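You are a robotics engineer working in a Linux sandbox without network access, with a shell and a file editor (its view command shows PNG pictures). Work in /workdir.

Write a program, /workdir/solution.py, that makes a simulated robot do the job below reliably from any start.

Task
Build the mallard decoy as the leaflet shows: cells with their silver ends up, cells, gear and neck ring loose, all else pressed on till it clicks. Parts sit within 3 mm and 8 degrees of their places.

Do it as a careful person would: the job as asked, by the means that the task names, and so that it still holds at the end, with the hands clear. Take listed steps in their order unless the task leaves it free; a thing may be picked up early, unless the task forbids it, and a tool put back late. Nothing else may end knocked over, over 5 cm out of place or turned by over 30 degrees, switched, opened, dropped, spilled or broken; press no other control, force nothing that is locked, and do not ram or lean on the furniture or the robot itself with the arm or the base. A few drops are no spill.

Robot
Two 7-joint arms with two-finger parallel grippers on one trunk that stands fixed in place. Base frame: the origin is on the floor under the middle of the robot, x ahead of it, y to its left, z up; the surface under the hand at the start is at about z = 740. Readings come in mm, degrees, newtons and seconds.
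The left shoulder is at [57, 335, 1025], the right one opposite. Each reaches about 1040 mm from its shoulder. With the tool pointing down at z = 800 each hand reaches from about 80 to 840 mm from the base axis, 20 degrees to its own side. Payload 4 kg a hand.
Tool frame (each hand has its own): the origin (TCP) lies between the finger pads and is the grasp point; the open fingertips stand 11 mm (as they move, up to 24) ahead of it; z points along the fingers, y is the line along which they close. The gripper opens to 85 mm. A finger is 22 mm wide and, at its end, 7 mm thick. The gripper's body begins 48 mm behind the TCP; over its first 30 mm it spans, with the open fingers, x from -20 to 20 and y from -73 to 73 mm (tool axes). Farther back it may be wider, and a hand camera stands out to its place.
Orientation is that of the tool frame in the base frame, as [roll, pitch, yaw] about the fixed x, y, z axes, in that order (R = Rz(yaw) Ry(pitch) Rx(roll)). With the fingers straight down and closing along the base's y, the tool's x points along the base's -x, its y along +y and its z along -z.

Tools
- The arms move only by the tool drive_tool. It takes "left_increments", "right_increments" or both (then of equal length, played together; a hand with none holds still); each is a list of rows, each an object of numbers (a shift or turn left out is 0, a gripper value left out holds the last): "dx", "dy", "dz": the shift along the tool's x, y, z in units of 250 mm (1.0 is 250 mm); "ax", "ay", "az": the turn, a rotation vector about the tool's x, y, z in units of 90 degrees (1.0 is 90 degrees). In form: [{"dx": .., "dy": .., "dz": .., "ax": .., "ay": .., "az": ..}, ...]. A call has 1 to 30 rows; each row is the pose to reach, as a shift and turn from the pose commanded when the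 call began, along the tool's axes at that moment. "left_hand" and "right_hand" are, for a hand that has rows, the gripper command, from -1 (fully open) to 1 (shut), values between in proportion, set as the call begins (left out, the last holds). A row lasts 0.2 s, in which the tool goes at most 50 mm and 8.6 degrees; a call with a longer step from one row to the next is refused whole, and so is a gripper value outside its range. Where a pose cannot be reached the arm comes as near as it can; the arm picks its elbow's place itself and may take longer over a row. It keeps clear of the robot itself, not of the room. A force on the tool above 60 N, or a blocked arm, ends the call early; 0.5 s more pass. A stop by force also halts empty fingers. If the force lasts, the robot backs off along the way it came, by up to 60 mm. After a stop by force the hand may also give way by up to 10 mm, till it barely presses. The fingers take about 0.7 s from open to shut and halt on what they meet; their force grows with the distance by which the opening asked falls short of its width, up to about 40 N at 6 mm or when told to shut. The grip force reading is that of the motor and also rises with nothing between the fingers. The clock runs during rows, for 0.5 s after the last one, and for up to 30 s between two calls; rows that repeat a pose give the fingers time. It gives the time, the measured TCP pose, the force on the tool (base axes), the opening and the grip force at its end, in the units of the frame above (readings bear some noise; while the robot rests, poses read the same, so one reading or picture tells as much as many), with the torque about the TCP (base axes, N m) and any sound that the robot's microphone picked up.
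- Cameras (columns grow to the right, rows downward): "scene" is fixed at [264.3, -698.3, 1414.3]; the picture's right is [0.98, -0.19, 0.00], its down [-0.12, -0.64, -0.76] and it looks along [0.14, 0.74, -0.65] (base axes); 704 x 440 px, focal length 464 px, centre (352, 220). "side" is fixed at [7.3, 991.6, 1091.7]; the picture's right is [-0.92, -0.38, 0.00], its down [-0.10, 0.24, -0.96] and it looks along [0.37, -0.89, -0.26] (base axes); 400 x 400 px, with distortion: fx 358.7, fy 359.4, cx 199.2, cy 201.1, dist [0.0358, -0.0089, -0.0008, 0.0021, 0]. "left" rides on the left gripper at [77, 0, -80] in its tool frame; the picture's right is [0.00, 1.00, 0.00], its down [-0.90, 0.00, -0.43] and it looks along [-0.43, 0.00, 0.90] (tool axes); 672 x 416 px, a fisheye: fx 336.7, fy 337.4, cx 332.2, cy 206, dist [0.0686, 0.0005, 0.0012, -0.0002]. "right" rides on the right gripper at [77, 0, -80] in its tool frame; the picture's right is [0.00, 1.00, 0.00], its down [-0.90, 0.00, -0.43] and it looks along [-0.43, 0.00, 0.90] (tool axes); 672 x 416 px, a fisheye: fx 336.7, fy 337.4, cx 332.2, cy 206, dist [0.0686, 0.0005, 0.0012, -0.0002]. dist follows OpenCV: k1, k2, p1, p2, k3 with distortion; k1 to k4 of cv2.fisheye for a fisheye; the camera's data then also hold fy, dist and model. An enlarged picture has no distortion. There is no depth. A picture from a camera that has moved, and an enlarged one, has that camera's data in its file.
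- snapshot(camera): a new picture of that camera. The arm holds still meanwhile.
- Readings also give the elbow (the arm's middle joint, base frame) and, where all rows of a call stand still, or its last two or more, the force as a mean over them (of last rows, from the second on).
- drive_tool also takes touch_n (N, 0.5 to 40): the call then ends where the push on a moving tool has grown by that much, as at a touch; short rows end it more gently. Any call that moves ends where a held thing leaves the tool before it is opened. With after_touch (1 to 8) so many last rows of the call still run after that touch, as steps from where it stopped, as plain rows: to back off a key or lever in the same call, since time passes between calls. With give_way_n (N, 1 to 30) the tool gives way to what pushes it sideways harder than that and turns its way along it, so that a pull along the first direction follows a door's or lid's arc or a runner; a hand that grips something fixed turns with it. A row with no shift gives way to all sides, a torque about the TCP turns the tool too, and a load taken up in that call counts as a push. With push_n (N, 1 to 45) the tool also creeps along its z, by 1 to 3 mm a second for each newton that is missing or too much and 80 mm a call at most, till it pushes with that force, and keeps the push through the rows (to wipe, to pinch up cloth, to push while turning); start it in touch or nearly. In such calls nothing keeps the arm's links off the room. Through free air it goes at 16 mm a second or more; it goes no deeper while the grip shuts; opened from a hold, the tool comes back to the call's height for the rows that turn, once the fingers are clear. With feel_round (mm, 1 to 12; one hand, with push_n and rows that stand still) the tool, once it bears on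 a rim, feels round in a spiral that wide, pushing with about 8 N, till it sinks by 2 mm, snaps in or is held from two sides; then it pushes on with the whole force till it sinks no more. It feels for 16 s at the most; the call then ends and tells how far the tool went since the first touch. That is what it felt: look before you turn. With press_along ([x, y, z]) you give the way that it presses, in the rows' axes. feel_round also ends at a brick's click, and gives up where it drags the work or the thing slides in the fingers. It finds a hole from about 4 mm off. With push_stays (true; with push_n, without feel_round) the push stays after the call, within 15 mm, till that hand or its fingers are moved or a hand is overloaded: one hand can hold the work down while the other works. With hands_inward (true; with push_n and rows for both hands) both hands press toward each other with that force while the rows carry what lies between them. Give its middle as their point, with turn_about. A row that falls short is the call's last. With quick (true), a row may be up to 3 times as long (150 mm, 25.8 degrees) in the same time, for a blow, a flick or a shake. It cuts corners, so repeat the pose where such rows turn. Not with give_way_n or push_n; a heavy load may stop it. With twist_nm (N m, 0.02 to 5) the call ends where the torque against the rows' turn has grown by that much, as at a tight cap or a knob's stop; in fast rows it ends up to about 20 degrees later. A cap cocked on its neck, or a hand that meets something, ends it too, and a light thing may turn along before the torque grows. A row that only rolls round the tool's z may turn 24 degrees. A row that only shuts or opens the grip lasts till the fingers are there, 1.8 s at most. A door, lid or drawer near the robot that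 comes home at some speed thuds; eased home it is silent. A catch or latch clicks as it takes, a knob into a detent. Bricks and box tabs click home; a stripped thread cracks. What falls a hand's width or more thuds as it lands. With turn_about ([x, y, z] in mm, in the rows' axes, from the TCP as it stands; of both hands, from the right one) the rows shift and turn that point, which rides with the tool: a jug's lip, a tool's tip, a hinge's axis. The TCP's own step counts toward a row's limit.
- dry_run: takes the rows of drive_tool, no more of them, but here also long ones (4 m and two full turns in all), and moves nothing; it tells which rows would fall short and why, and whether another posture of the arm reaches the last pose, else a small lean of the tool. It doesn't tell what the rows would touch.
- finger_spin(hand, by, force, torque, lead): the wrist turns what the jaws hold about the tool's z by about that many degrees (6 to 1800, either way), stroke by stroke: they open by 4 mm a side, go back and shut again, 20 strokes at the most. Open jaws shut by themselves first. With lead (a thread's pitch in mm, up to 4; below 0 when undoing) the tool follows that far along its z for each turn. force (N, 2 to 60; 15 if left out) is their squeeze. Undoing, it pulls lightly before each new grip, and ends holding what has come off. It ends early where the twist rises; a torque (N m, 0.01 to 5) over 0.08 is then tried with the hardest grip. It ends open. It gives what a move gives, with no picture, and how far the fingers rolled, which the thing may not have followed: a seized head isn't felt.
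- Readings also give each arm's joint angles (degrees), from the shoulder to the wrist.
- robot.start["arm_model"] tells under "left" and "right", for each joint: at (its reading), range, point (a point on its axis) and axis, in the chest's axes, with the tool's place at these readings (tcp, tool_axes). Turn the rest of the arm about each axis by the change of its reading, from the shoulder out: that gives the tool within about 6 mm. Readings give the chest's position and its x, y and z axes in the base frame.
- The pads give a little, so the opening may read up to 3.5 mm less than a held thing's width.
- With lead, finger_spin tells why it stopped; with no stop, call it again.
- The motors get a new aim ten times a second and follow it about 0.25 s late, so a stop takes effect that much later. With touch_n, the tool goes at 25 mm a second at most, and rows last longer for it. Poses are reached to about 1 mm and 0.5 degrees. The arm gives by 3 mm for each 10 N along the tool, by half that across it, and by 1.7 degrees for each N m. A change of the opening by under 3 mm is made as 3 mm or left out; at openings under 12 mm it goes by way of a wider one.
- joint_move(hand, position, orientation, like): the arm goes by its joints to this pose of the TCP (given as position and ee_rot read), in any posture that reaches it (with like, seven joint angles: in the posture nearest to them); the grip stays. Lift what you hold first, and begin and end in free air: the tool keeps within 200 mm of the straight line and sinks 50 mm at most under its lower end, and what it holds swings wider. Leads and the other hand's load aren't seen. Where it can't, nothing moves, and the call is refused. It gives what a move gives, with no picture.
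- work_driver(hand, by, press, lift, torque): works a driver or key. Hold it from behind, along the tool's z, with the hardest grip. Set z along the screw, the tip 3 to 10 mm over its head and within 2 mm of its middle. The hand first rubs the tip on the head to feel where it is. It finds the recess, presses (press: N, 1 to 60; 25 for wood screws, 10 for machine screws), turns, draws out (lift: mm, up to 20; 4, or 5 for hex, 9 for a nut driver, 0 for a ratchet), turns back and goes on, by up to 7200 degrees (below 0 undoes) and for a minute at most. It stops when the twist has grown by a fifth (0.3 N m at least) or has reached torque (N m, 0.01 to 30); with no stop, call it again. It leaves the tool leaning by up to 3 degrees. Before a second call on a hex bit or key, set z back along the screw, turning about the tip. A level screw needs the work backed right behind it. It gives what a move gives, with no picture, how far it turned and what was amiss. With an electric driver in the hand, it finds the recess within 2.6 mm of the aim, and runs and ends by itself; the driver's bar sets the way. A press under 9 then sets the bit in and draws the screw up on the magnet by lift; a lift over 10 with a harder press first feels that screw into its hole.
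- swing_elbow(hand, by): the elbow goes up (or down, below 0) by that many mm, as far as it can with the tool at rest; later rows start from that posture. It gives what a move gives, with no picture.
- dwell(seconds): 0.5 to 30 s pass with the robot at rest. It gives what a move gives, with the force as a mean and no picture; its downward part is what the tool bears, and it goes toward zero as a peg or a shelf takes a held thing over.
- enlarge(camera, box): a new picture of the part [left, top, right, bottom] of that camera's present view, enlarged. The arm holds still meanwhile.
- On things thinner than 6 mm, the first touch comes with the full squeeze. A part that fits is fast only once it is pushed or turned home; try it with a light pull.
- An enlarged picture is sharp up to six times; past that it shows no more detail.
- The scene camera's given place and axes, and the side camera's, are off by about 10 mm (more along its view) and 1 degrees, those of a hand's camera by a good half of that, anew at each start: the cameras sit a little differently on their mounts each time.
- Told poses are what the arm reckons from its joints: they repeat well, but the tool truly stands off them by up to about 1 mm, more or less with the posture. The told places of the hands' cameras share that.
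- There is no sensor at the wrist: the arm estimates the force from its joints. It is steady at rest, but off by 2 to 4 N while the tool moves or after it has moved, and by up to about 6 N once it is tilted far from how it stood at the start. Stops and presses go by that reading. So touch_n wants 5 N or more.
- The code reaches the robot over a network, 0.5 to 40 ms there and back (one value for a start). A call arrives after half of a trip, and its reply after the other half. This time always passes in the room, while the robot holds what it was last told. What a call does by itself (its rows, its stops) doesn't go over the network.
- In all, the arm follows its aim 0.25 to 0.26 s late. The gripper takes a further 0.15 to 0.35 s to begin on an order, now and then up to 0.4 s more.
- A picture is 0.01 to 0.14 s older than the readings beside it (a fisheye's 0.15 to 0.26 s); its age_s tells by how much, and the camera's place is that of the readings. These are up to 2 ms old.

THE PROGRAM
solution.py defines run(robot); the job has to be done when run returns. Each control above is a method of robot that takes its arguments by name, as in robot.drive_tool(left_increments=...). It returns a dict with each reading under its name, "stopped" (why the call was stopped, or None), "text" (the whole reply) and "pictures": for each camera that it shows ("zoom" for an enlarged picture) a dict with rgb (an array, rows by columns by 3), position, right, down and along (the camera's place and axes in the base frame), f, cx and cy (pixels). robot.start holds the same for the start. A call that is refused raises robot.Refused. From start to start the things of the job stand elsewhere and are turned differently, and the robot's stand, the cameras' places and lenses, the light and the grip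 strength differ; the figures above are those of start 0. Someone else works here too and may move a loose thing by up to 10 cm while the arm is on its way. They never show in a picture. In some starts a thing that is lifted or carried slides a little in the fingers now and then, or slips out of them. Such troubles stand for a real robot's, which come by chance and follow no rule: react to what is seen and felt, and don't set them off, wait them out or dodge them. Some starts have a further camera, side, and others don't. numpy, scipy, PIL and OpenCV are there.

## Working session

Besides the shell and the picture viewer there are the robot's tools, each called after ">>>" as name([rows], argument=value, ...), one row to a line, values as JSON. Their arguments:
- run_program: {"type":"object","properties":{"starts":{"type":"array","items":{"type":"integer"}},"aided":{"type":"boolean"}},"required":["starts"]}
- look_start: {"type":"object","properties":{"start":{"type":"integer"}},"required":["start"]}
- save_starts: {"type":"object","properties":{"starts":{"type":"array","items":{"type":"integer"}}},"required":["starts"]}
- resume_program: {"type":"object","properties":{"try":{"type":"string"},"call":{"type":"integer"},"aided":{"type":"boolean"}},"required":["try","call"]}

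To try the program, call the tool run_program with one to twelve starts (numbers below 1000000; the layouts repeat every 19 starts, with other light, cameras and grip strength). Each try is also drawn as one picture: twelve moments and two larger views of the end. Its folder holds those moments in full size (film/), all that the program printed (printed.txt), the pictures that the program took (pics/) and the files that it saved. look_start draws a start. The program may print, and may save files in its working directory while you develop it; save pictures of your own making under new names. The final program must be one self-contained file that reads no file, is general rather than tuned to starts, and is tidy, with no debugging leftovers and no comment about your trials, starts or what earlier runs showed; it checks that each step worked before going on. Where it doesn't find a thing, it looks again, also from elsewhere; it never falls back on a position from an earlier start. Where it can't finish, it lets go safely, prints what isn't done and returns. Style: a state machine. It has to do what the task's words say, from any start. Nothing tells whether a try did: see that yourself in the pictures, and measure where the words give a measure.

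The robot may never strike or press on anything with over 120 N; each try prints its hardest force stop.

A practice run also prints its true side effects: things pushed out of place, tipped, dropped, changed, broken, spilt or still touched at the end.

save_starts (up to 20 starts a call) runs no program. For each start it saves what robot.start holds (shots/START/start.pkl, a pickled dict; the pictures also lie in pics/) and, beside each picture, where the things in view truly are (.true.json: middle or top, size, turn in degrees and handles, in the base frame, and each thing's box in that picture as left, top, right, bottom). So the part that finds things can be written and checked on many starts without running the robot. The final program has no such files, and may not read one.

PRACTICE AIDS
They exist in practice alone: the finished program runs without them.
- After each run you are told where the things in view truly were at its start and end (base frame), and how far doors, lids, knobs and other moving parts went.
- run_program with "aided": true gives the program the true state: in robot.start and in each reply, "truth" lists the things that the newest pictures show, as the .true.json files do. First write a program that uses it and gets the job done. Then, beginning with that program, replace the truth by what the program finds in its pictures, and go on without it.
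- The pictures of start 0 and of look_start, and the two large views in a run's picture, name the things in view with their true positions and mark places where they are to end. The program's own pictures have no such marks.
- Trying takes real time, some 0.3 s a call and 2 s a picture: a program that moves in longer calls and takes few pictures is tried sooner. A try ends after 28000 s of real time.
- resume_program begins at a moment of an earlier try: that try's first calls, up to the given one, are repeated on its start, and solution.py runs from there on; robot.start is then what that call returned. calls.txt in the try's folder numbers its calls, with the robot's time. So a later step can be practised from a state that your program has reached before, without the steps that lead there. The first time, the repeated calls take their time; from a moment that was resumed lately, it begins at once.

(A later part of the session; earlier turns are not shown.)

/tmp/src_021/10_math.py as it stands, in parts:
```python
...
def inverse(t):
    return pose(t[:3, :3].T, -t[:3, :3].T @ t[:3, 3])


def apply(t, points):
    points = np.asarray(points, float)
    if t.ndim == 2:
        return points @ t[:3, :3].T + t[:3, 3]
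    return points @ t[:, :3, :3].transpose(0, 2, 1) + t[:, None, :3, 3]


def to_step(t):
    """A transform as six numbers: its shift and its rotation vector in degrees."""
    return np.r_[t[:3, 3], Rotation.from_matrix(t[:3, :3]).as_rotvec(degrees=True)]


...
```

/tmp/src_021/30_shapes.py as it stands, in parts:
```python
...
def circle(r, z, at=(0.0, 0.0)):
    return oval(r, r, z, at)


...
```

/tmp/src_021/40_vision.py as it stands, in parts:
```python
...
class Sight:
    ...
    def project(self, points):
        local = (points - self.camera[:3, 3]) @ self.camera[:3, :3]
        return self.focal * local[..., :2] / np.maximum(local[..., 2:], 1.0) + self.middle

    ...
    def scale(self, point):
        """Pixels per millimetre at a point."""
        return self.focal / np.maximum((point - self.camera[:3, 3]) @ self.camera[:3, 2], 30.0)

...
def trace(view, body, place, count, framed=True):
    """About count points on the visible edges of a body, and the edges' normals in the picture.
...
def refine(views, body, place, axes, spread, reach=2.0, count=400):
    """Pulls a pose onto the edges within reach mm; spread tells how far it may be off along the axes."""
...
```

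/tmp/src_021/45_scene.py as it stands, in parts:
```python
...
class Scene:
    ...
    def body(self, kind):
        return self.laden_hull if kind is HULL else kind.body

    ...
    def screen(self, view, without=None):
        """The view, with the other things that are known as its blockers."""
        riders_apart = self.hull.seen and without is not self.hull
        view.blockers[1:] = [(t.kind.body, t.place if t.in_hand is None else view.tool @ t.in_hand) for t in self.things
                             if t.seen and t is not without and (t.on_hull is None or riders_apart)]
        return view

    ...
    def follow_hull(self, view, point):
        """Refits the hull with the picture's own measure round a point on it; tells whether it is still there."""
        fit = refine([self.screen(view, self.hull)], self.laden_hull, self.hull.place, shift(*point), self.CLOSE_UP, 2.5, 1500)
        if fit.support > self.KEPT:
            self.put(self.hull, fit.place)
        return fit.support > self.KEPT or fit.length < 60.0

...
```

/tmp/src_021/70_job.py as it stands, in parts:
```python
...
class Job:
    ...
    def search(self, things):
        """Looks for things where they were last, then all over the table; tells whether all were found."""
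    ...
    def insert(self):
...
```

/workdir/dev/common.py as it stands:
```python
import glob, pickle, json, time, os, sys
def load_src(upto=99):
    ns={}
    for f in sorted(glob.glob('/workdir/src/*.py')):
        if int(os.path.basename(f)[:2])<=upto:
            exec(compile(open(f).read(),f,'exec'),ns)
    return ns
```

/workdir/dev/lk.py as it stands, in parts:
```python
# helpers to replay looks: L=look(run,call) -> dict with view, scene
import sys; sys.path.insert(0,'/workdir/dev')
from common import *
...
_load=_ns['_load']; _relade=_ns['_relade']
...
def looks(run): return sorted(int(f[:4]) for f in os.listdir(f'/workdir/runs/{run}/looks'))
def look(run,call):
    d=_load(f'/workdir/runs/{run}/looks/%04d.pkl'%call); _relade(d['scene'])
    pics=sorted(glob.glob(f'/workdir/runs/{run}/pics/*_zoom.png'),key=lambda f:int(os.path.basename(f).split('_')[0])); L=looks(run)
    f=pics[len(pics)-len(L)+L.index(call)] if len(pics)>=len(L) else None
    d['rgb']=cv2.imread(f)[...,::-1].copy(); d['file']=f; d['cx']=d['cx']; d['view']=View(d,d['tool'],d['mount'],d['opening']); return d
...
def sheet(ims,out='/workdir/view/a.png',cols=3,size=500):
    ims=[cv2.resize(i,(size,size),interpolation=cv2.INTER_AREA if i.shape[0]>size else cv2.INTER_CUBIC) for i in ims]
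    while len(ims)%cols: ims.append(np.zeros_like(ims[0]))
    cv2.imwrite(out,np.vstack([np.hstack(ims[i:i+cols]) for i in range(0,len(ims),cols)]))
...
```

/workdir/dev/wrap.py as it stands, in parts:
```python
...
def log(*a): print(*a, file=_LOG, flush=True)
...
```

```bash
cd /workdir && cat > /tmp/t.py <<'E'
import sys; sys.path.insert(0,'/workdir/dev')
from lk import *
ims=[]
for run,calls in (('021_start32',(126,130,145,149)),('021_start36',(102,106,121,125))):
    for c in calls:
        d=look(run,c); v,sc=d['view'],d['scene']; part=d['part']
        p=v.tool@part.in_hand; sc.screen(v,part); c0=v.project(apply(p,part.kind.body.centre)); r=v.scale(apply(p,part.kind.body.centre))*40
        z=400/(2*r); M=np.array([[z,0,200-z*c0[0]],[0,z,200-z*c0[1]]]); im=cv2.warpAffine(v.rgb[...,::-1],M,(400,400),flags=cv2.INTER_CUBIC)
        for u,w in v.project(trace(v,sc.body(part.kind),p,200)[0])@M[:,:2].T+M[:,2]: cv2.circle(im,(int(round(u)),int(round(w))),1,(255,0,255),-1)
        cv2.putText(im,'%s %s'%(c,d['state']),(4,20),0,.6,(255,0,0),2); ims.append(im)
        print(run,c,'cam in part',apply(inverse(p),v.camera[:3,3]),to_step(part.in_hand))
sheet(ims,cols=4,size=400)
E
python /tmp/t.py
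```

```text
021_start32 126 cam in part [ 14.08 -50.04 159.49] [ -12.31   -0.     60.81 -134.84  103.47  -17.75]
021_start32 130 cam in part [ 13.57 -48.65 160.29] [ -12.63    0.17   60.96 -134.54  103.24  -18.57]
021_start32 145 cam in part [ 14.9  -54.41 157.74] [ -10.49    0.17   61.71 -136.21  104.61  -15.3 ]
021_start32 149 cam in part [ 11.02 -40.45 164.63] [ -16.33    0.26   60.7  -131.99  101.43  -23.41]
021_start36 102 cam in part [ 13.59 -51.18 161.49] [ -12.77   -0.     60.98 -134.84  103.47  -17.75]
021_start36 106 cam in part [ 12.03 -51.86 161.43] [ -12.77    0.07   61.03 -134.96  104.04  -18.17]
021_start36 121 cam in part [ 12.84 -58.72 158.1 ] [  -9.94    0.18   61.85 -137.07  105.84  -14.54]
021_start36 125 cam in part [ -1.17  -7.68 180.61] [ -33.38    0.42   59.36 -121.14   93.92  -41.1 ]
```

View /workdir/view/a.png

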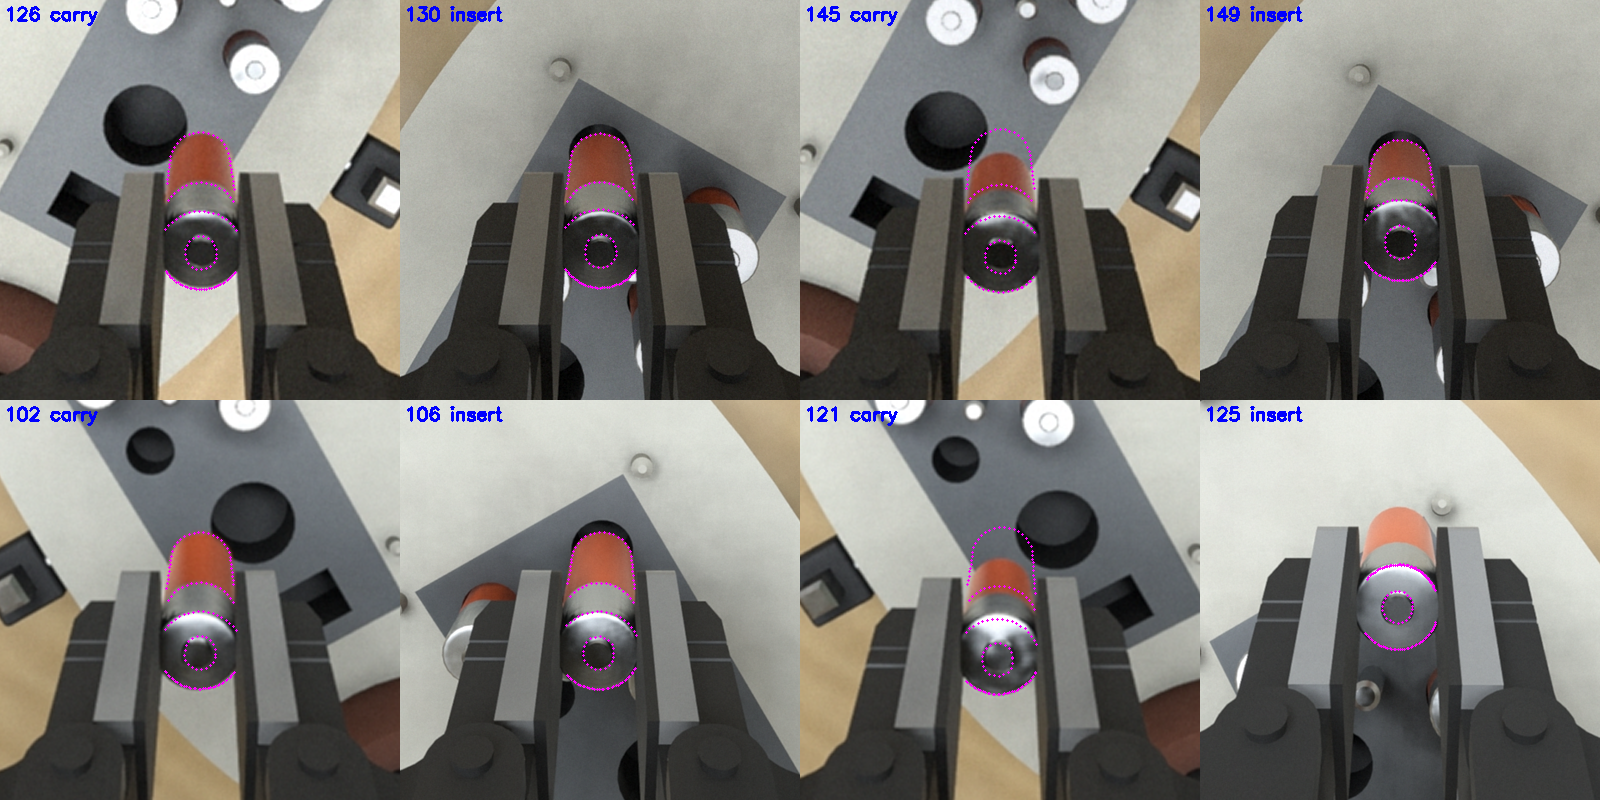

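```bash
cd /workdir && cat > dev/ld.py <<'E'
# follow_load statistics
import sys,re,collections,numpy as np
R=collections.defaultdict(list)
for run in sys.argv[1:]:
    st=None
    for l in open(f'/workdir/runs/{run}/log.txt'):
        m=re.match(r'([A-Z_]+) (.*?) ?call (\d+)(.*)',l)
        if m: st,part,call=m.group(1),m.group(2),m.group(3); continue
        m=re.match(r' +(\d+) look',l)
        if m: look=m.group(1)
        m=re.search(r'follow_load .* (True|False) \[(.*?)\] (\S+)',l)
        if m: R[part,st].append((run[-2:].strip('t')+'/'+look,np.array(m.group(2).split(),float),m.group(3)))
for k,v in sorted(R.items()):
    A=np.array([x[1] for x in v]); print(k,len(v),'med|.|',np.median(abs(A),0).round(2),'sup %.2f'%np.median([float(x[2].split('/')[0]) for x in v]),' '.join('%s(%.1f,%.1f,%.1f;%.0f)'%(x[0],*x[1][:3],x[1][4]) for x in v if abs(x[1][:3]).max()>1.0))
E
python dev/ld.py $(ls runs | grep -E "^021")
```

```text
('back', 'CARRY') 10 med|.| [0.5  0.51 0.34 0.41 0.24 0.2 ] sup 0.69 28/329(-0.2,-1.4,0.5;-0) 33/338(1.1,0.4,-0.2;0) 34/328(-1.8,0.7,-0.1;-1)
('back', 'INSERT') 10 med|.| [0.22 0.5  0.34 0.37 0.14 0.32] sup 0.63 37/321(1.1,-0.7,-0.7;0) 40/343(1.2,-0.3,-0.8;1)
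('cell', 'CARRY') 58 med|.| [0.28 0.23 0.16 0.4  0.18 0.02] sup 0.77 26/131(-1.1,0.6,-0.3;-0) 32/145(-5.8,0.1,-1.0;-7) 32/164(-16.5,-0.2,-3.6;-19) 36/121(-23.4,0.2,-2.5;-25) 36/311(-1.9,0.2,0.3;-2)
('cell', 'INSERT') 58 med|.| [0.37 0.08 0.28 0.14 0.29 0.05] sup 0.81 32/130(2.1,0.0,0.8;3) 32/149(2.1,-0.1,0.7;3) 32/224(-2.4,0.2,-3.1;-4) 36/106(2.8,0.1,0.8;4)
('cell lid', 'CARRY') 10 med|.| [0.12 0.05 0.2  0.14 0.37 0.11] sup 0.86 35/153(0.7,-0.2,1.6;-0)
('cell lid', 'INSERT') 10 med|.| [0.16 0.13 0.13 0.39 0.23 0.06] sup 0.91 
('gear', 'CARRY') 10 med|.| [0.27 0.14 0.11 0.18 0.53 0.01] sup 0.67 
('gear', 'INSERT') 10 med|.| [0.06 0.05 0.02 0.07 0.34 0.02] sup 0.66 
('head', 'CARRY') 10 med|.| [0.24 0.13 0.21 0.08 0.42 0.22] sup 0.69 
('head', 'INSERT') 10 med|.| [0.17 0.06 0.16 0.11 0.11 0.04] sup 0.72 
('head', 'SET_DOWN') 13 med|.| [1.06 0.41 0.41 0.92 0.44 2.04] sup 0.79 26/372(1.1,-0.4,-0.7;-0) 28/436(1.3,-0.5,-0.2;-1) 29/398(1.1,-0.5,0.4;0) 30/412(1.3,-0.5,-0.4;-0) 31/386(1.5,-0.6,-0.4;-1) 33/392(1.1,-0.2,-0.3;-0) 34/428(0.9,-0.0,-1.2;-3) 40/395(1.3,-0.4,-1.1;-1)
('left wing', 'CARRY') 10 med|.| [0.24 0.1  0.12 0.1  0.41 0.26] sup 0.78 
('left wing', 'INSERT') 10 med|.| [0.14 0.06 0.12 0.1  0.55 0.3 ] sup 0.84 
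('motor', 'CARRY') 10 med|.| [0.18 0.19 0.2  0.04 0.79 0.02] sup 0.81 30/285(0.6,-0.1,3.5;2)
('motor', 'INSERT') 10 med|.| [0.08 0.03 0.2  0.08 0.4  0.03] sup 0.76 
('motor', 'SET_DOWN') 10 med|.| [0.94 0.1  0.46 0.07 1.04 0.2 ] sup 0.78 26/222(-3.0,-0.1,5.5;2) 30/266(-1.1,0.1,0.7;-1) 31/184(-2.4,0.5,1.6;-1) 34/251(-1.2,0.1,0.9;-1) 35/183(1.9,0.1,2.8;0)
('neck ring', 'CARRY') 10 med|.| [0.12 0.16 0.2  0.27 1.12 0.02] sup 0.69 
('neck ring', 'INSERT') 10 med|.| [0.19 0.04 0.26 0.14 1.04 0.06] sup 0.73 
('receiver', 'CARRY') 10 med|.| [0.12 0.14 0.12 0.11 0.16 0.09] sup 0.82 
('receiver', 'INSERT') 10 med|.| [0.2  0.05 0.16 0.06 0.4  0.24] sup 0.80 
('receiver', 'SET_DOWN') 6 med|.| [0.16 0.23 0.28 0.16 0.75 0.04] sup 0.91 
('right wing', 'CARRY') 10 med|.| [0.2  0.09 0.12 0.11 0.37 0.22] sup 0.89 
('right wing', 'INSERT') 10 med|.| [0.1  0.03 0.1  0.05 0.04 0.04] sup 0.86 
('right wing', 'SET_DOWN') 3 med|.| [0.1  0.15 0.22 0.3  0.26 0.16] sup 0.92 
('tail', 'CARRY') 10 med|.| [0.2  0.08 0.12 0.12 0.14 0.18] sup 0.77 
('tail', 'INSERT') 10 med|.| [0.15 0.05 0.15 0.18 0.16 0.14] sup 0.73 
('tail', 'SET_DOWN') 1 med|.| [0.77 0.   0.35 0.04 0.45 0.49] sup 0.81 
```

```bash
cd /workdir && cat > dev/t22.py <<'E'
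# consistency of in-hand fits between the carry look and the insert look, for several variants
import sys; sys.path.insert(0,'/workdir/dev')
from lk import *
import copy,collections,pickle
from lk import _load
def blank(view,sc,part):
    v=copy.copy(view); mask=np.ones(view.tensor.shape[:2],np.float32)
    for t in (sc.hull,*sc.riders):
        sc.screen(view,t); pts=trace(view,sc.body(t.kind),t.place,4000 if t is sc.hull else 400)[0]
        for u,w in view.project(pts): cv2.circle(mask,(int(round(u)),int(round(w))),4,0,-1)
    v.tensor=view.tensor*cv2.GaussianBlur(mask,(0,0),1.0)[...,None]; v.coarse_maps={}; v.blockers=list(view.blockers); return v
VAR={'old':(1.5,(1.2,.4,.6,1,2,1),0),'r.6':(.6,(1.2,.4,.6,1,2,1),0),'tight':(.8,(.5,.25,.3,.2,.25,.2),0),'tighter':(.8,(.3,.15,.15,.08,.08,.08),0),'blank':(1.5,(1.2,.4,.6,1,2,1),1),'blanktight':(.8,(.5,.25,.3,.2,.25,.2),1)}
R=collections.defaultdict(list)
for run in sys.argv[2:]:
    L=looks(run); prev=None; last=None
    for c in L:
        d=_load(f'/workdir/runs/{run}/looks/%04d.pkl'%c)
        if d['state']=='carry' and last=='grasp': prev=c
        elif d['state']=='insert' and prev:
            a,b=look(run,prev),look(run,c); prior=a['part'].in_hand; kind=a['part'].kind; prev=None
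            for x in (a,b):
                sc=x['scene']; x['part'].in_hand=prior; sc.follow_hull(x['view'],x['point']); x['blank']=blank(x['view'],sc,x['part'])
            for name,(reach,spread,bl) in VAR.items():
                out=[]
                for x in (a,b):
                    v=x['scene'].screen(x['blank' if bl else 'view'],x['part'])
                    f=refine([v],kind.body,v.tool@prior,v.tool,spread,reach,700); out.append((inverse(v.tool)@f.place,f.support))
                R[kind.name,name].append((run,c,to_step(inverse(out[0][0])@out[1][0]),to_step(inverse(prior)@out[1][0]),out[0][1],out[1][1]))
        last=d['state']
pickle.dump(dict(R),open(sys.argv[1],'wb'))
E
python dev/t22.py /tmp/a.pkl 021_start{26,28,29,30,31,32} & python dev/t22.py /tmp/b.pkl 021_start{33,34,35,36,37,40}; wait
cat > /tmp/s.py <<'E'
import pickle,numpy as np,collections
R=collections.defaultdict(list)
for f in 'ab':
    for k,v in pickle.load(open(f'/tmp/{f}.pkl','rb')).items(): R[k]+=v
for k,v in R.items():
    d=np.array([np.hypot(*x[2][:2]) for x in v]); e=np.array([np.hypot(*x[3][:2]) for x in v]); t=np.array([np.hypot(*x[3][3:5]) for x in v])
    print('%-11s %-10s n%d  between med %.2f max %.2f | from prior med %.2f max %.2f tilt med %.2f max %.2f | sup %.2f %.2f'%(*k,len(v),np.median(d),d.max(),np.median(e),e.max(),np.median(t),t.max(),np.mean([x[4] for x in v]),np.mean([x[5] for x in v])))
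E
python /tmp/s.py
```

```text
cell        old        n48  between med 0.40 max 2.30 | from prior med 0.50 max 2.04 tilt med 0.66 max 2.31 | sup 0.77 0.80
cell        r.6        n48  between med 0.40 max 0.75 | from prior med 0.49 max 1.11 tilt med 0.64 max 1.18 | sup 0.77 0.80
cell        tight      n48  between med 0.24 max 0.45 | from prior med 0.29 max 0.80 tilt med 0.23 max 0.40 | sup 0.74 0.76
cell        tighter    n48  between med 0.11 max 0.22 | from prior med 0.20 max 0.74 tilt med 0.04 max 0.10 | sup 0.72 0.73
cell        blank      n48  between med 0.43 max 1.83 | from prior med 0.49 max 1.84 tilt med 0.65 max 2.15 | sup 0.76 0.80
cell        blanktight n48  between med 0.25 max 0.47 | from prior med 0.29 max 0.80 tilt med 0.23 max 0.40 | sup 0.74 0.76
cell lid    old        n10  between med 0.16 max 0.82 | from prior med 0.29 max 0.78 tilt med 0.62 max 0.76 | sup 0.87 0.89
cell lid    r.6        n10  between med 0.22 max 0.85 | from prior med 0.31 max 0.78 tilt med 0.67 max 4.22 | sup 0.87 0.87
cell lid    tight      n10  between med 0.15 max 0.88 | from prior med 0.24 max 1.18 tilt med 0.13 max 0.36 | sup 0.84 0.85
cell lid    tighter    n10  between med 0.12 max 0.78 | from prior med 0.21 max 1.18 tilt med 0.02 max 0.03 | sup 0.82 0.79
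cell lid    blank      n10  between med 0.17 max 0.90 | from prior med 0.29 max 0.76 tilt med 0.60 max 0.73 | sup 0.87 0.88
cell lid    blanktight n10  between med 0.16 max 0.90 | from prior med 0.24 max 1.18 tilt med 0.13 max 0.36 | sup 0.84 0.84
receiver    old        n10  between med 0.27 max 0.62 | from prior med 0.33 max 0.83 tilt med 0.37 max 0.89 | sup 0.82 0.80
receiver    r.6        n10  between med 0.25 max 0.61 | from prior med 0.33 max 0.85 tilt med 0.37 max 0.91 | sup 0.82 0.80
receiver    tight      n10  between med 0.18 max 0.37 | from prior med 0.19 max 0.63 tilt med 0.09 max 0.24 | sup 0.81 0.79
receiver    tighter    n10  between med 0.08 max 0.21 | from prior med 0.16 max 0.46 tilt med 0.03 max 0.08 | sup 0.80 0.78
receiver    blank      n10  between med 0.31 max 0.78 | from prior med 0.33 max 0.83 tilt med 0.37 max 0.89 | sup 0.82 0.80
receiver    blanktight n10  between med 0.22 max 0.38 | from prior med 0.19 max 0.63 tilt med 0.09 max 0.24 | sup 0.81 0.79
motor       old        n10  between med 0.10 max 0.55 | from prior med 0.38 max 0.92 tilt med 1.03 max 1.78 | sup 0.78 0.77
motor       r.6        n10  between med 0.08 max 0.55 | from prior med 0.38 max 1.70 tilt med 1.06 max 1.78 | sup 0.77 0.75
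motor       tight      n10  between med 0.20 max 0.44 | from prior med 0.35 max 1.50 tilt med 0.15 max 0.54 | sup 0.73 0.70
motor       tighter    n10  between med 0.14 max 0.50 | from prior med 0.26 max 1.38 tilt med 0.04 max 0.07 | sup 0.70 0.66
motor       blank      n10  between med 0.10 max 0.55 | from prior med 0.38 max 0.92 tilt med 1.03 max 1.78 | sup 0.78 0.77
motor       blanktight n10  between med 0.20 max 0.44 | from prior med 0.35 max 1.49 tilt med 0.15 max 0.54 | sup 0.73 0.70
gear        old        n10  between med 0.12 max 0.26 | from prior med 0.34 max 0.63 tilt med 0.64 max 1.03 | sup 0.68 0.66
gear        r.6        n10  between med 0.12 max 0.27 | from prior med 0.34 max 0.63 tilt med 0.65 max 1.03 | sup 0.68 0.66
gear        tight      n10  between med 0.05 max 0.12 | from prior med 0.23 max 0.40 tilt med 0.03 max 0.07 | sup 0.67 0.66
gear        tighter    n10  between med 0.03 max 0.09 | from prior med 0.15 max 0.31 tilt med 0.01 max 0.01 | sup 0.66 0.65
gear        blank      n10  between med 0.12 max 0.26 | from prior med 0.34 max 0.62 tilt med 0.64 max 1.03 | sup 0.68 0.66
gear        blanktight n10  between med 0.06 max 0.12 | from prior med 0.23 max 0.40 tilt med 0.03 max 0.07 | sup 0.67 0.66
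back        old        n10  between med 0.68 max 2.74 | from prior med 0.74 max 1.27 tilt med 0.24 max 1.35 | sup 0.67 0.64
back        r.6        n10  between med 0.55 max 1.82 | from prior med 0.70 max 1.25 tilt med 0.25 max 1.36 | sup 0.69 0.63
back        tight      n10  between med 0.31 max 1.03 | from prior med 0.56 max 1.05 tilt med 0.12 max 0.21 | sup 0.65 0.60
back        tighter    n10  between med 0.19 max 0.36 | from prior med 0.34 max 0.77 tilt med 0.04 max 0.07 | sup 0.60 0.58
back        blank      n10  between med 0.59 max 2.66 | from prior med 0.62 max 0.96 tilt med 0.26 max 1.52 | sup 0.66 0.62
back        blanktight n10  between med 0.24 max 1.05 | from prior med 0.57 max 1.06 tilt med 0.12 max 0.20 | sup 0.65 0.60
neck ring   old        n10  between med 0.26 max 0.68 | from prior med 0.34 max 0.73 tilt med 0.65 max 1.85 | sup 0.68 0.74
neck ring   r.6        n10  between med 0.25 max 0.67 | from prior med 0.33 max 0.73 tilt med 0.65 max 1.84 | sup 0.68 0.74
neck ring   tight      n10  between med 0.15 max 0.42 | from prior med 0.23 max 0.73 tilt med 0.09 max 0.36 | sup 0.66 0.73
neck ring   tighter    n10  between med 0.08 max 0.26 | from prior med 0.22 max 0.62 tilt med 0.02 max 0.05 | sup 0.65 0.72
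neck ring   blank      n10  between med 0.26 max 0.66 | from prior med 0.34 max 0.73 tilt med 0.65 max 1.85 | sup 0.68 0.74
neck ring   blanktight n10  between med 0.15 max 0.42 | from prior med 0.23 max 0.73 tilt med 0.09 max 0.36 | sup 0.66 0.73
head        old        n10  between med 0.16 max 0.23 | from prior med 0.41 max 1.01 tilt med 0.39 max 0.60 | sup 0.68 0.71
head        r.6        n10  between med 0.16 max 1.01 | from prior med 0.41 max 1.19 tilt med 0.39 max 1.25 | sup 0.68 0.68
head        tight      n10  between med 0.11 max 0.97 | from prior med 0.32 max 0.96 tilt med 0.12 max 0.20 | sup 0.63 0.66
head        tighter    n10  between med 0.06 max 0.18 | from prior med 0.23 max 0.30 tilt med 0.02 max 0.03 | sup 0.61 0.61
head        blank      n10  between med 0.16 max 0.23 | from prior med 0.41 max 1.01 tilt med 0.40 max 0.61 | sup 0.68 0.71
head        blanktight n10  between med 0.11 max 0.97 | from prior med 0.31 max 0.96 tilt med 0.12 max 0.20 | sup 0.63 0.66
tail        old        n10  between med 0.17 max 0.58 | from prior med 0.23 max 0.86 tilt med 0.38 max 1.28 | sup 0.78 0.74
tail        r.6        n10  between med 0.13 max 0.47 | from prior med 0.24 max 0.86 tilt med 0.36 max 1.00 | sup 0.78 0.74
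tail        tight      n10  between med 0.05 max 0.47 | from prior med 0.22 max 0.66 tilt med 0.07 max 0.15 | sup 0.78 0.73
tail        tighter    n10  between med 0.04 max 0.36 | from prior med 0.23 max 0.56 tilt med 0.01 max 0.03 | sup 0.77 0.71
tail        blank      n10  between med 0.16 max 0.61 | from prior med 0.23 max 0.86 tilt med 0.38 max 1.28 | sup 0.78 0.74
tail        blanktight n10  between med 0.04 max 0.47 | from prior med 0.22 max 0.66 tilt med 0.07 max 0.15 | sup 0.78 0.73
right wing  old        n10  between med 0.09 max 0.18 | from prior med 0.32 max 0.87 tilt med 0.40 max 0.75 | sup 0.87 0.86
right wing  r.6        n10  between med 0.09 max 0.18 | from prior med 0.31 max 0.87 tilt med 0.40 max 0.75 | sup 0.87 0.86
right wing  tight      n10  between med 0.04 max 0.40 | from prior med 0.26 max 0.77 tilt med 0.11 max 0.23 | sup 0.84 0.83
right wing  tighter    n10  between med 0.03 max 0.30 | from prior med 0.21 max 0.58 tilt med 0.02 max 0.06 | sup 0.76 0.79
right wing  blank      n10  between med 0.09 max 0.18 | from prior med 0.32 max 0.87 tilt med 0.40 max 0.75 | sup 0.87 0.86
right wing  blanktight n10  between med 0.05 max 0.40 | from prior med 0.26 max 0.77 tilt med 0.11 max 0.23 | sup 0.84 0.83
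left wing   old        n10  between med 0.15 max 0.32 | from prior med 0.31 max 0.51 tilt med 0.37 max 0.89 | sup 0.79 0.85
left wing   r.6        n10  between med 0.15 max 0.25 | from prior med 0.31 max 0.51 tilt med 0.42 max 0.90 | sup 0.79 0.84
left wing   tight      n10  between med 0.16 max 0.29 | from prior med 0.26 max 0.50 tilt med 0.06 max 0.34 | sup 0.75 0.83
left wing   tighter    n10  between med 0.08 max 0.32 | from prior med 0.17 max 0.40 tilt med 0.02 max 0.08 | sup 0.71 0.81
left wing   blank      n10  between med 0.14 max 0.33 | from prior med 0.31 max 0.51 tilt med 0.38 max 0.89 | sup 0.79 0.85
left wing   blanktight n10  between med 0.16 max 0.29 | from prior med 0.26 max 0.50 tilt med 0.06 max 0.34 | sup 0.76 0.83
```

```bash
cd /workdir && grep -E -B9 -A22 "^ +255 d" runs/021_start26/log.txt | cut -c1-190 | grep -v "follow [a-z]"; grep -E -B8 -A2 "^ +216 d" runs/021_start35/log.txt | cut -c1-190;  grep -E -B4 -A3 "^ +[0-9]+ j " runs/021_start{28,31}/log.txt | cut -c1-190
```

```text
   247 d r n10 T [526.7  54.7 851.3] F [-0.4 -1.1  2.5] w 26.0  
     felt: height 0.6 off [-0.39 -0.41]
   248 d r n2  [526.8  54.7 851.2] F [-2.1 -3.   8.7] w 26.0  
   249 d r n2  [526.8  54.6 851.1] F [-2.2 -4.  14.3] w 26.0  
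   250 d r n2  [526.8  54.6 851. ] F [-3.9 -4.4 20. ] w 26.0  
   251 d r n2  [526.7  54.6 850.9] F [-4.  -4.6 25.1] w 26.0  
   252 d r n2  [526.9  54.7 849.7] F [-3.  -2.8 27. ] w 26.0  
   253 d r n2  [526.5  54.8 849. ] F [-1.3 -2.5 27.2] w 26.0  
   254 d r n2  [526.6  54.8 848.9] F [-2.5 -3.8 25.3] w 26.0  
   255 d r n2  [526.7  54.6 849. ] F [ 0.1 -1.5  0. ] w 26.0 stopped in row 2 (right hand): the force on the tool passed its limit at 60 N (the reading ['stops so far: 1, the hardest at 60 N
   256 d r n1  [526.9  54.9 849.1] F [ 1.  -2.1  0.1] w 26.0  ['stops so far: 1, the hardest at 60 N']
     pressed None height -1.6
RELEASE motor call 256 clock 415 real 823 cpu 87 
   257 d r n1  [526.9  54.9 849.1] F [ 1.1 -2.3 -0.3] w 35.6  ['stops so far: 1, the hardest at 60 N']
   258 d r n5  [527.2  55.8 887.3] F [ 0.2 -0.8  0.2] w 35.6  ['stops so far: 1, the hardest at 60 N']
CHECK motor call 258 clock 418 real 826 cpu 87 
   259 d r n2  [527.3  76.7 955. ] F [-0.5 -1.3  0.1] w 35.6  ['stops so far: 1, the hardest at 60 N']
   261 look r108 [526.8   54.3  825.95]
     follow_rider motor True [-0.76 -0.11 -1.94  0.11 -1.26 -0.18] 0.79/0.64/164 0.85/0.64/163
PRESS motor call 261 clock 420 real 830 cpu 87 
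   262 d r n16  [ 378.3 -500.3 1089. ] F [-1.2  0.5  0.3] w 35.6  ['stops so far: 1, the hardest at 60 N']
     MISS [-1.7 -0.3 -1. ]
   263 d l n24  [533.8  82.7 916.2] F [-0.7  1.5 -1. ] w 0.0  ['stops so far: 1, the hardest at 60 N']
   264 d l n2  [526.3  51.9 903.6] F [-2.4  1.1 -1. ] w 0.0  ['stops so far: 1, the hardest at 60 N']
   265 d l n4 T [526.4  53.  884.3] F [-0.9 -1.9  0.6] w 0.0  ['stops so far: 1, the hardest at 60 N']
   266 d l n12 T [527.5  52.6 876.5] F [-1.7  0.1  2.6] w 0.0 stopped in row 5 (left hand): the force on the tool changed by as much as was asked; the c ['stops so far: 1, the hardest at 60 
   267 d l n2  [527.3  52.8 876.3] F [-0.1 -0.3  6.6] w 0.0  ['stops so far: 1, the hardest at 60 N']
   268 d l n2  [527.9  52.3 876.3] F [-2.6  1.4 12. ] w 0.0  ['stops so far: 1, the hardest at 60 N']
   269 d l n2  [528.   51.8 875.7] F [-4.5  1.8 18.5] w 0.0  ['stops so far: 1, the hardest at 60 N']
     felt: height 0.4 off [ 0.26 -0.01]
   209 d l n2  [ 401.7 -160.6  851.6] F [-1.3  0.8  6.8] w 25.6  
   210 d l n2  [ 401.8 -161.   851.5] F [-1.6  2.  12.2] w 25.6  
   211 d l n2  [ 402.  -161.   851.4] F [-2.4  2.6 18. ] w 25.6  
   212 d l n2  [ 402.  -160.9  851.2] F [-2.8  3.4 23.5] w 25.6  
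   213 d l n2  [ 402.  -160.8  850.1] F [-1.6  3.1 26.3] w 25.6  
   214 d l n2  [ 402.5 -160.8  849.4] F [-1.9  2.  26.8] w 25.6  
   215 d l n2  [ 402.4 -160.7  849.3] F [ 0.4  1.6 19.2] w 25.6  
   216 d l n2  [ 402.7 -160.7  849.3] F [ 0.4 -0.3  0. ] w 25.6 stopped in row 2 (left hand): the force on the tool passed its limit at 60 N (the readings ['stops so far: 1, the hardest at 6
   217 d l n1  [ 402.2 -160.3  849.6] F [ 2.1 -1.   0. ] w 25.6  ['stops so far: 1, the hardest at 60 N']
     pressed None height -1.7
runs/021_start28/log.txt-     follow_rider motor True [ 0.65 -0.15 -1.66  0.27  1.22 -0.15] 0.78/0.65/167 0.84/0.64/165
runs/021_start28/log.txt-PRESS motor call 225 clock 372 real 711 cpu 72 
runs/021_start28/log.txt-   226 d l n18  [ 379.7  498.9 1093. ] F [-0.1 -1.   0.4] w 35.5  
runs/021_start28/log.txt-   227 d l n3  [ 380.   498.7 1092.8] F [-0.1 -1.2  0.5] w 35.5  
runs/021_start28/log.txt:   228 j l n0  [ 380.1  498.8 1127.8] F [0.3 0.  0.8] w 35.5  
runs/021_start28/log.txt:   229 j l n0  [ 380.2  500.  1125.4] F [ 0.2 -0.4  1.3] w 35.5  
runs/021_start28/log.txt-   230 d l n3  [ 380.4  500.2 1089.5] F [-0.4  0.1 -0.8] w 35.5  
runs/021_start28/log.txt-   231 d r n16  [ 529.4 -129.2  903. ] F [ 0.7 -0.3  0.9] w 0.0  
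runs/021_start28/log.txt-   232 d r n4 T [ 528.9 -131.   886. ] F [1.1 0.4 0.1] w 0.0  
--
runs/021_start31/log.txt-     follow_rider tail True [-0.94 -0.47 -0.22  0.31 -1.49  0.69] 0.68/1.00/264 0.70/1.00/264 0.68/1.00/264 0.76/1.00/265
runs/021_start31/log.txt-PRESS tail call 470 clock 723 real 1237 cpu 89 
runs/021_start31/log.txt-   471 d l n15  [ 381.5  500.2 1092.1] F [ 1.1 -1.2 -1.3] w 43.2  
runs/021_start31/log.txt-   472 d l n3  [ 381.9  499.8 1091.9] F [ 0.8 -1.7 -1.3] w 43.2  
runs/021_start31/log.txt:   473 j l n0  [ 381.7  499.8 1127.7] F [ 1.  -0.3 -2. ] w 43.2  
runs/021_start31/log.txt:   474 j l n0  [ 380.3  500.5 1124.9] F [ 0.8 -0.7 -0.7] w 43.2  
runs/021_start31/log.txt-   475 d l n3  [ 379.4  500.1 1089.6] F [ 1.1 -0.7 -0.3] w 43.2  
runs/021_start31/log.txt-   476 d r n24  [427.6 -26.2 923. ] F [ 0.1 -1.1 -0.3] w 0.0  
runs/021_start31/log.txt-   477 d r n1  [419.9 -14.6 917.9] F [ 0.9 -0.8  0.5] w 0.0  
```

```bash
cd /workdir && awk '/^CHECK cell call/{n++} n==1' runs/021_start40/log.txt | head -22 | cut -c1-170 | grep -v "follow [a-z]"; awk '/^APPROACH cell lid/{n++} n>=1' runs/021_start40/log.txt | head -44 | cut -c1-170 | grep -v "follow [abd-z]"
```

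```text
CHECK cell call 63 clock 138 real 372 cpu 63 
   64 d r n2  [ 651.1 -184.7  956.4] F [0.6 0.4 0. ] w 22.8  
   66 look r106 [ 666.07 -199.73  826.37]
     follow_rider cell True [-0.26 -0.35  2.66  0.35 -0.09  0.41] 0.67/0.78/132 0.68/0.78/133
PRESS cell call 66 clock 140 real 376 cpu 63 
   67 d r n24  [ 654.3 -189.2  906.7] F [1.  0.2 0. ] w 0.0  
   68 d r n11  [ 666.6 -198.9  902.8] F [ 1.4 -1.1  0.6] w 0.0  
   69 d r n3 T [ 665.5 -199.8  889. ] F [ 1.1 -0.4  0.6] w 0.0  
   70 d r n12 T [ 666.1 -199.1  875.3] F [0.5 0.4 1.1] w 0.0 stopped in row 8 (right hand): the force on the tool changed by as much as was asked; the  
   71 d r n2  [ 666.1 -199.1  875.1] F [-0.9  0.2  5.9] w 0.0  
   72 d r n2  [ 666.  -199.1  875. ] F [-1.6  0.  11.4] w 0.0  
   73 d r n2  [ 665.9 -199.1  874.9] F [-3.7 -0.5 17.1] w 0.0  
   74 d r n2  [ 665.9 -199.1  874.9] F [-3.9 -0.5 22.1] w 0.0  
   75 d r n2  [ 665.7 -199.1  874.8] F [-3.8 -1.1 26.8] w 0.0  
   76 d r n2  [ 665.6 -199.2  874.8] F [-4.5 -1.1 31.7] w 0.0  
   77 d r n2  [ 665.6 -199.3  874.6] F [-4.9 -1.  36.9] w 0.0  
   78 d r n2  [ 665.4 -199.4  874.6] F [-3.4 -0.2 41.1] w 0.0  
   79 d r n2  [ 665.3 -199.3  874.6] F [-3.9 -0.9 46.5] w 0.0  
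   80 d r n2  [ 665.2 -199.4  874.5] F [-3.8 -0.7 50.2] w 0.0  
   81 d r n2  [ 665.1 -199.4  874.5] F [-2.1 -0.1 51.4] w 0.0  
APPROACH cell lid call 165 clock 282 real 592 cpu 79 left w55 lean 45
   166 d l n18  [550.7 465.7 888. ] F [-1.5 -0.6  0.3] w 65.3  
   168 look r115 [578.26 432.6  762.83]
     follow cell lid True [-1.7   4.91  3.02 -0.03 -0.01  0.02] 0.52/1.00/418
GRASP cell lid call 168 clock 287 real 600 cpu 80 
   169 d l n2  [562.9 453.6 840. ] F [-2.1 -0.6 -0.3] w 65.3  
   170 d l n11 T [562.7 454.  787. ] F [-2.  -0.7  0.6] w 65.3  
   172 look r60 [576.56 437.51 765.85]
     follow cell lid True [ 1.4  -4.49 -4.05 -0.16 -0.21  0.14] 0.69/1.00/338
CHOOSE cell lid call 172 clock 293 real 607 cpu 81 
APPROACH cell lid call 172 clock 293 real 612 cpu 86 left w49 lean 60
   173 d l n17  [507.  372.1 860.3] F [-1.2 -0.1 -0.3] w 59.2  
     MISS [-0.58  0.75 -1.12]
   175 look r115 [573.84 427.19 761.34]
     follow cell lid True [ 0.66  0.56 -0.22  0.19  0.24 -0.19] 0.45/1.00/449
GRASP cell lid call 175 clock 304 real 625 cpu 87 
   176 d l n8  [548.9 407.7 838.7] F [-0.7  0.1 -0.2] w 59.2  
   177 d l n12 T [549.4 405.8 780.6] F [-0.9  2.1  0.1] w 59.2  
   179 look r60 [574.53 427.74 761.13]
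     DETECT cell lid True level [579.31 432.05 746.09] up [-0.  0.  1.] in hull [  46.42 -615.45    6.14] strays  cpu 2
     follow cell lid True [  -0.5    -0.12  -12.51 -115.75  137.82   -0.  ] 0.41/1.00/434 0.88/1.00/198 0.59/1.00/198 0.88/1.00/198
CHOOSE cell lid call 179 clock 312 real 637 cpu 89 
APPROACH cell lid call 179 clock 312 real 637 cpu 90 left w55 lean 30
   180 d l n18  [549.3 468.1 891.4] F [-1.7 -2.6 -2.2] w 64.4  
     MISS [ 1.01 -0.81  1.75]
   182 look r115 [576.2  435.74 764.57]
     follow cell lid True [-0.39  0.73  0.11 -0.02  0.    0.11] 0.86/1.00/194
GRASP cell lid call 182 clock 320 real 647 cpu 90 
   183 d l n2  [568.2 445.3 840.3] F [-2.6 -0.6 -0.1] w 64.4  
   184 d l n12 T [568.1 444.5 783.6] F [-2.2 -1.2  0.3] w 64.4  
   186 look r60 [575.81 436.48 764.68]
     follow cell lid True [ 0.18 -0.83 -0.58 -0.   -0.02 -0.1 ] 0.84/1.00/177
   187 d l n5 T [576.  435.9 764.1] F [-1.9 -1.2  0.5] w 64.4  
   188 d l n1  [576.  435.8 764.4] F [-1.5 -0.7 -0.6] w 54.7  
   189 d l n4  [576.3 436.1 789. ] F [-1.1  1.  -2.8] w 54.7  
CARRY cell lid call 189 clock 329 real 658 cpu 90 
   190 d l n18  [ 600.3 -204.6  968.1] F [-1.5  0.4 -1.8] w 54.7  
     MISS [ 1.13  0.53 -1.01]
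   192 look r150 [ 653.5  -184.    850.26]
```

```bash
cd /workdir && grep -E "DETECT|^(TOW|GIVE|APPROACH|CHECK|PRESS)" runs/021_start36/log.txt | cut -c1-200 | tail -22; ls runs/021_start36/looks | tr '\n' ' '; python dev/lk.py 021_start36 -135 179 182 185 321
```

```text
CHECK cell call 85 clock 165 real 384 cpu 54 
APPROACH cell call 89 clock 172 real 394 cpu 56 right w14 lean 15
CHECK cell call 134 clock 226 real 482 cpu 59 
PRESS cell call 137 clock 228 real 485 cpu 60 
CHECK cell call 157 clock 256 real 535 cpu 61 
     DETECT cell False strays  cpu 0
     DETECT cell True askew [568.94 -18.63 829.89] up [-0.52 -0.14 -0.84] in hull [-37.8   19.95  89.59] strays 0.60/21 cpu 5
APPROACH hull call 186 clock 304 real 609 cpu 71 left w24 lean 0
APPROACH cell call 202 clock 331 real 648 cpu 74 right w14 lean 34
     DETECT cell False strays 0.78/30 cpu 5
     DETECT cell False strays 0.77/23 cpu 5
     DETECT cell False strays  cpu 0
     DETECT cell True level [ 245.38 -528.19  746.88] up [-1. -0. -0.] in hull [545.    94.26   6.58] strays  cpu 0
APPROACH cell call 243 clock 400 real 743 cpu 89 right w14 lean 60
     DETECT cell False strays  cpu 0
     DETECT cell False strays  cpu 0
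     DETECT cell False strays  cpu 0
     DETECT cell True askew [ 812.09 -555.38  769.54] up [-0.5  -0.04 -0.87] in hull [302.54 607.21  29.03] strays 0.93/25 0.86/27 cpu 6
APPROACH cell call 279 clock 476 real 847 cpu 114 left w14 lean 0
CHECK cell call 319 clock 523 real 928 cpu 118 
TOW cell call 322 clock 526 real 947 cpu 131 
GIVE_UP cell call 322 clock 526 real 948 cpu 132 
0005.pkl 0008.pkl 0012.pkl 0015.pkl 0019.pkl 0023.pkl 0027.pkl 0032.pkl 0036.pkl 0040.pkl 0043.pkl 0047.pkl 0053.pkl 0057.pkl 0064.pkl 0067.pkl 0071.pkl 0077.pkl 0081.pkl 0088.pkl 0092.pkl 0096.pkl 0102.pkl 0106.pkl 0121.pkl 0125.pkl 0137.pkl 0160.pkl 0163.pkl 0166.pkl 0170.pkl 0173.pkl 0176.pkl 0179.pkl 0182.pkl 0185.pkl 0189.pkl 0193.pkl 0201.pkl 0205.pkl 0208.pkl 0211.pkl 0214.pkl 0217.pkl 0220.pkl 0223.pkl 0227.pkl 0230.pkl 0233.pkl 0237.pkl 0240.pkl 0243.pkl 0246.pkl 0250.pkl 0254.pkl 0257.pkl 0260.pkl 0263.pkl 0266.pkl 0269.pkl 0272.pkl 0275.pkl 0278.pkl 0282.pkl 0286.pkl 0292.pkl 0296.pkl 0311.pkl 0315.pkl 0322.pkl Traceback (most recent call last):
  File "/workdir/dev/lk.py", line 41, in <module>
    d=look(run,abs(int(c))); im=whole(d) if int(c)>0 else d['rgb'][...,::-1].copy(); cv2.putText(im,'%s %s'%(c,d['state']),(4,20),0,.7,(255,0,0),2); ims.append(im)
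  File "/workdir/dev/lk.py", line 11, in look
    d=_load(f'/workdir/runs/{run}/looks/%04d.pkl'%call); _relade(d['scene'])
  File "wrap", line 27, in _load
FileNotFoundError: [Errno 2] No such file or directory: '/workdir/runs/021_start36/looks/0135.pkl'
```

```bash
cd /workdir && python dev/lk.py 021_start36 -137 -160 -182 -205 -250 322
```

```text
(no output)
```

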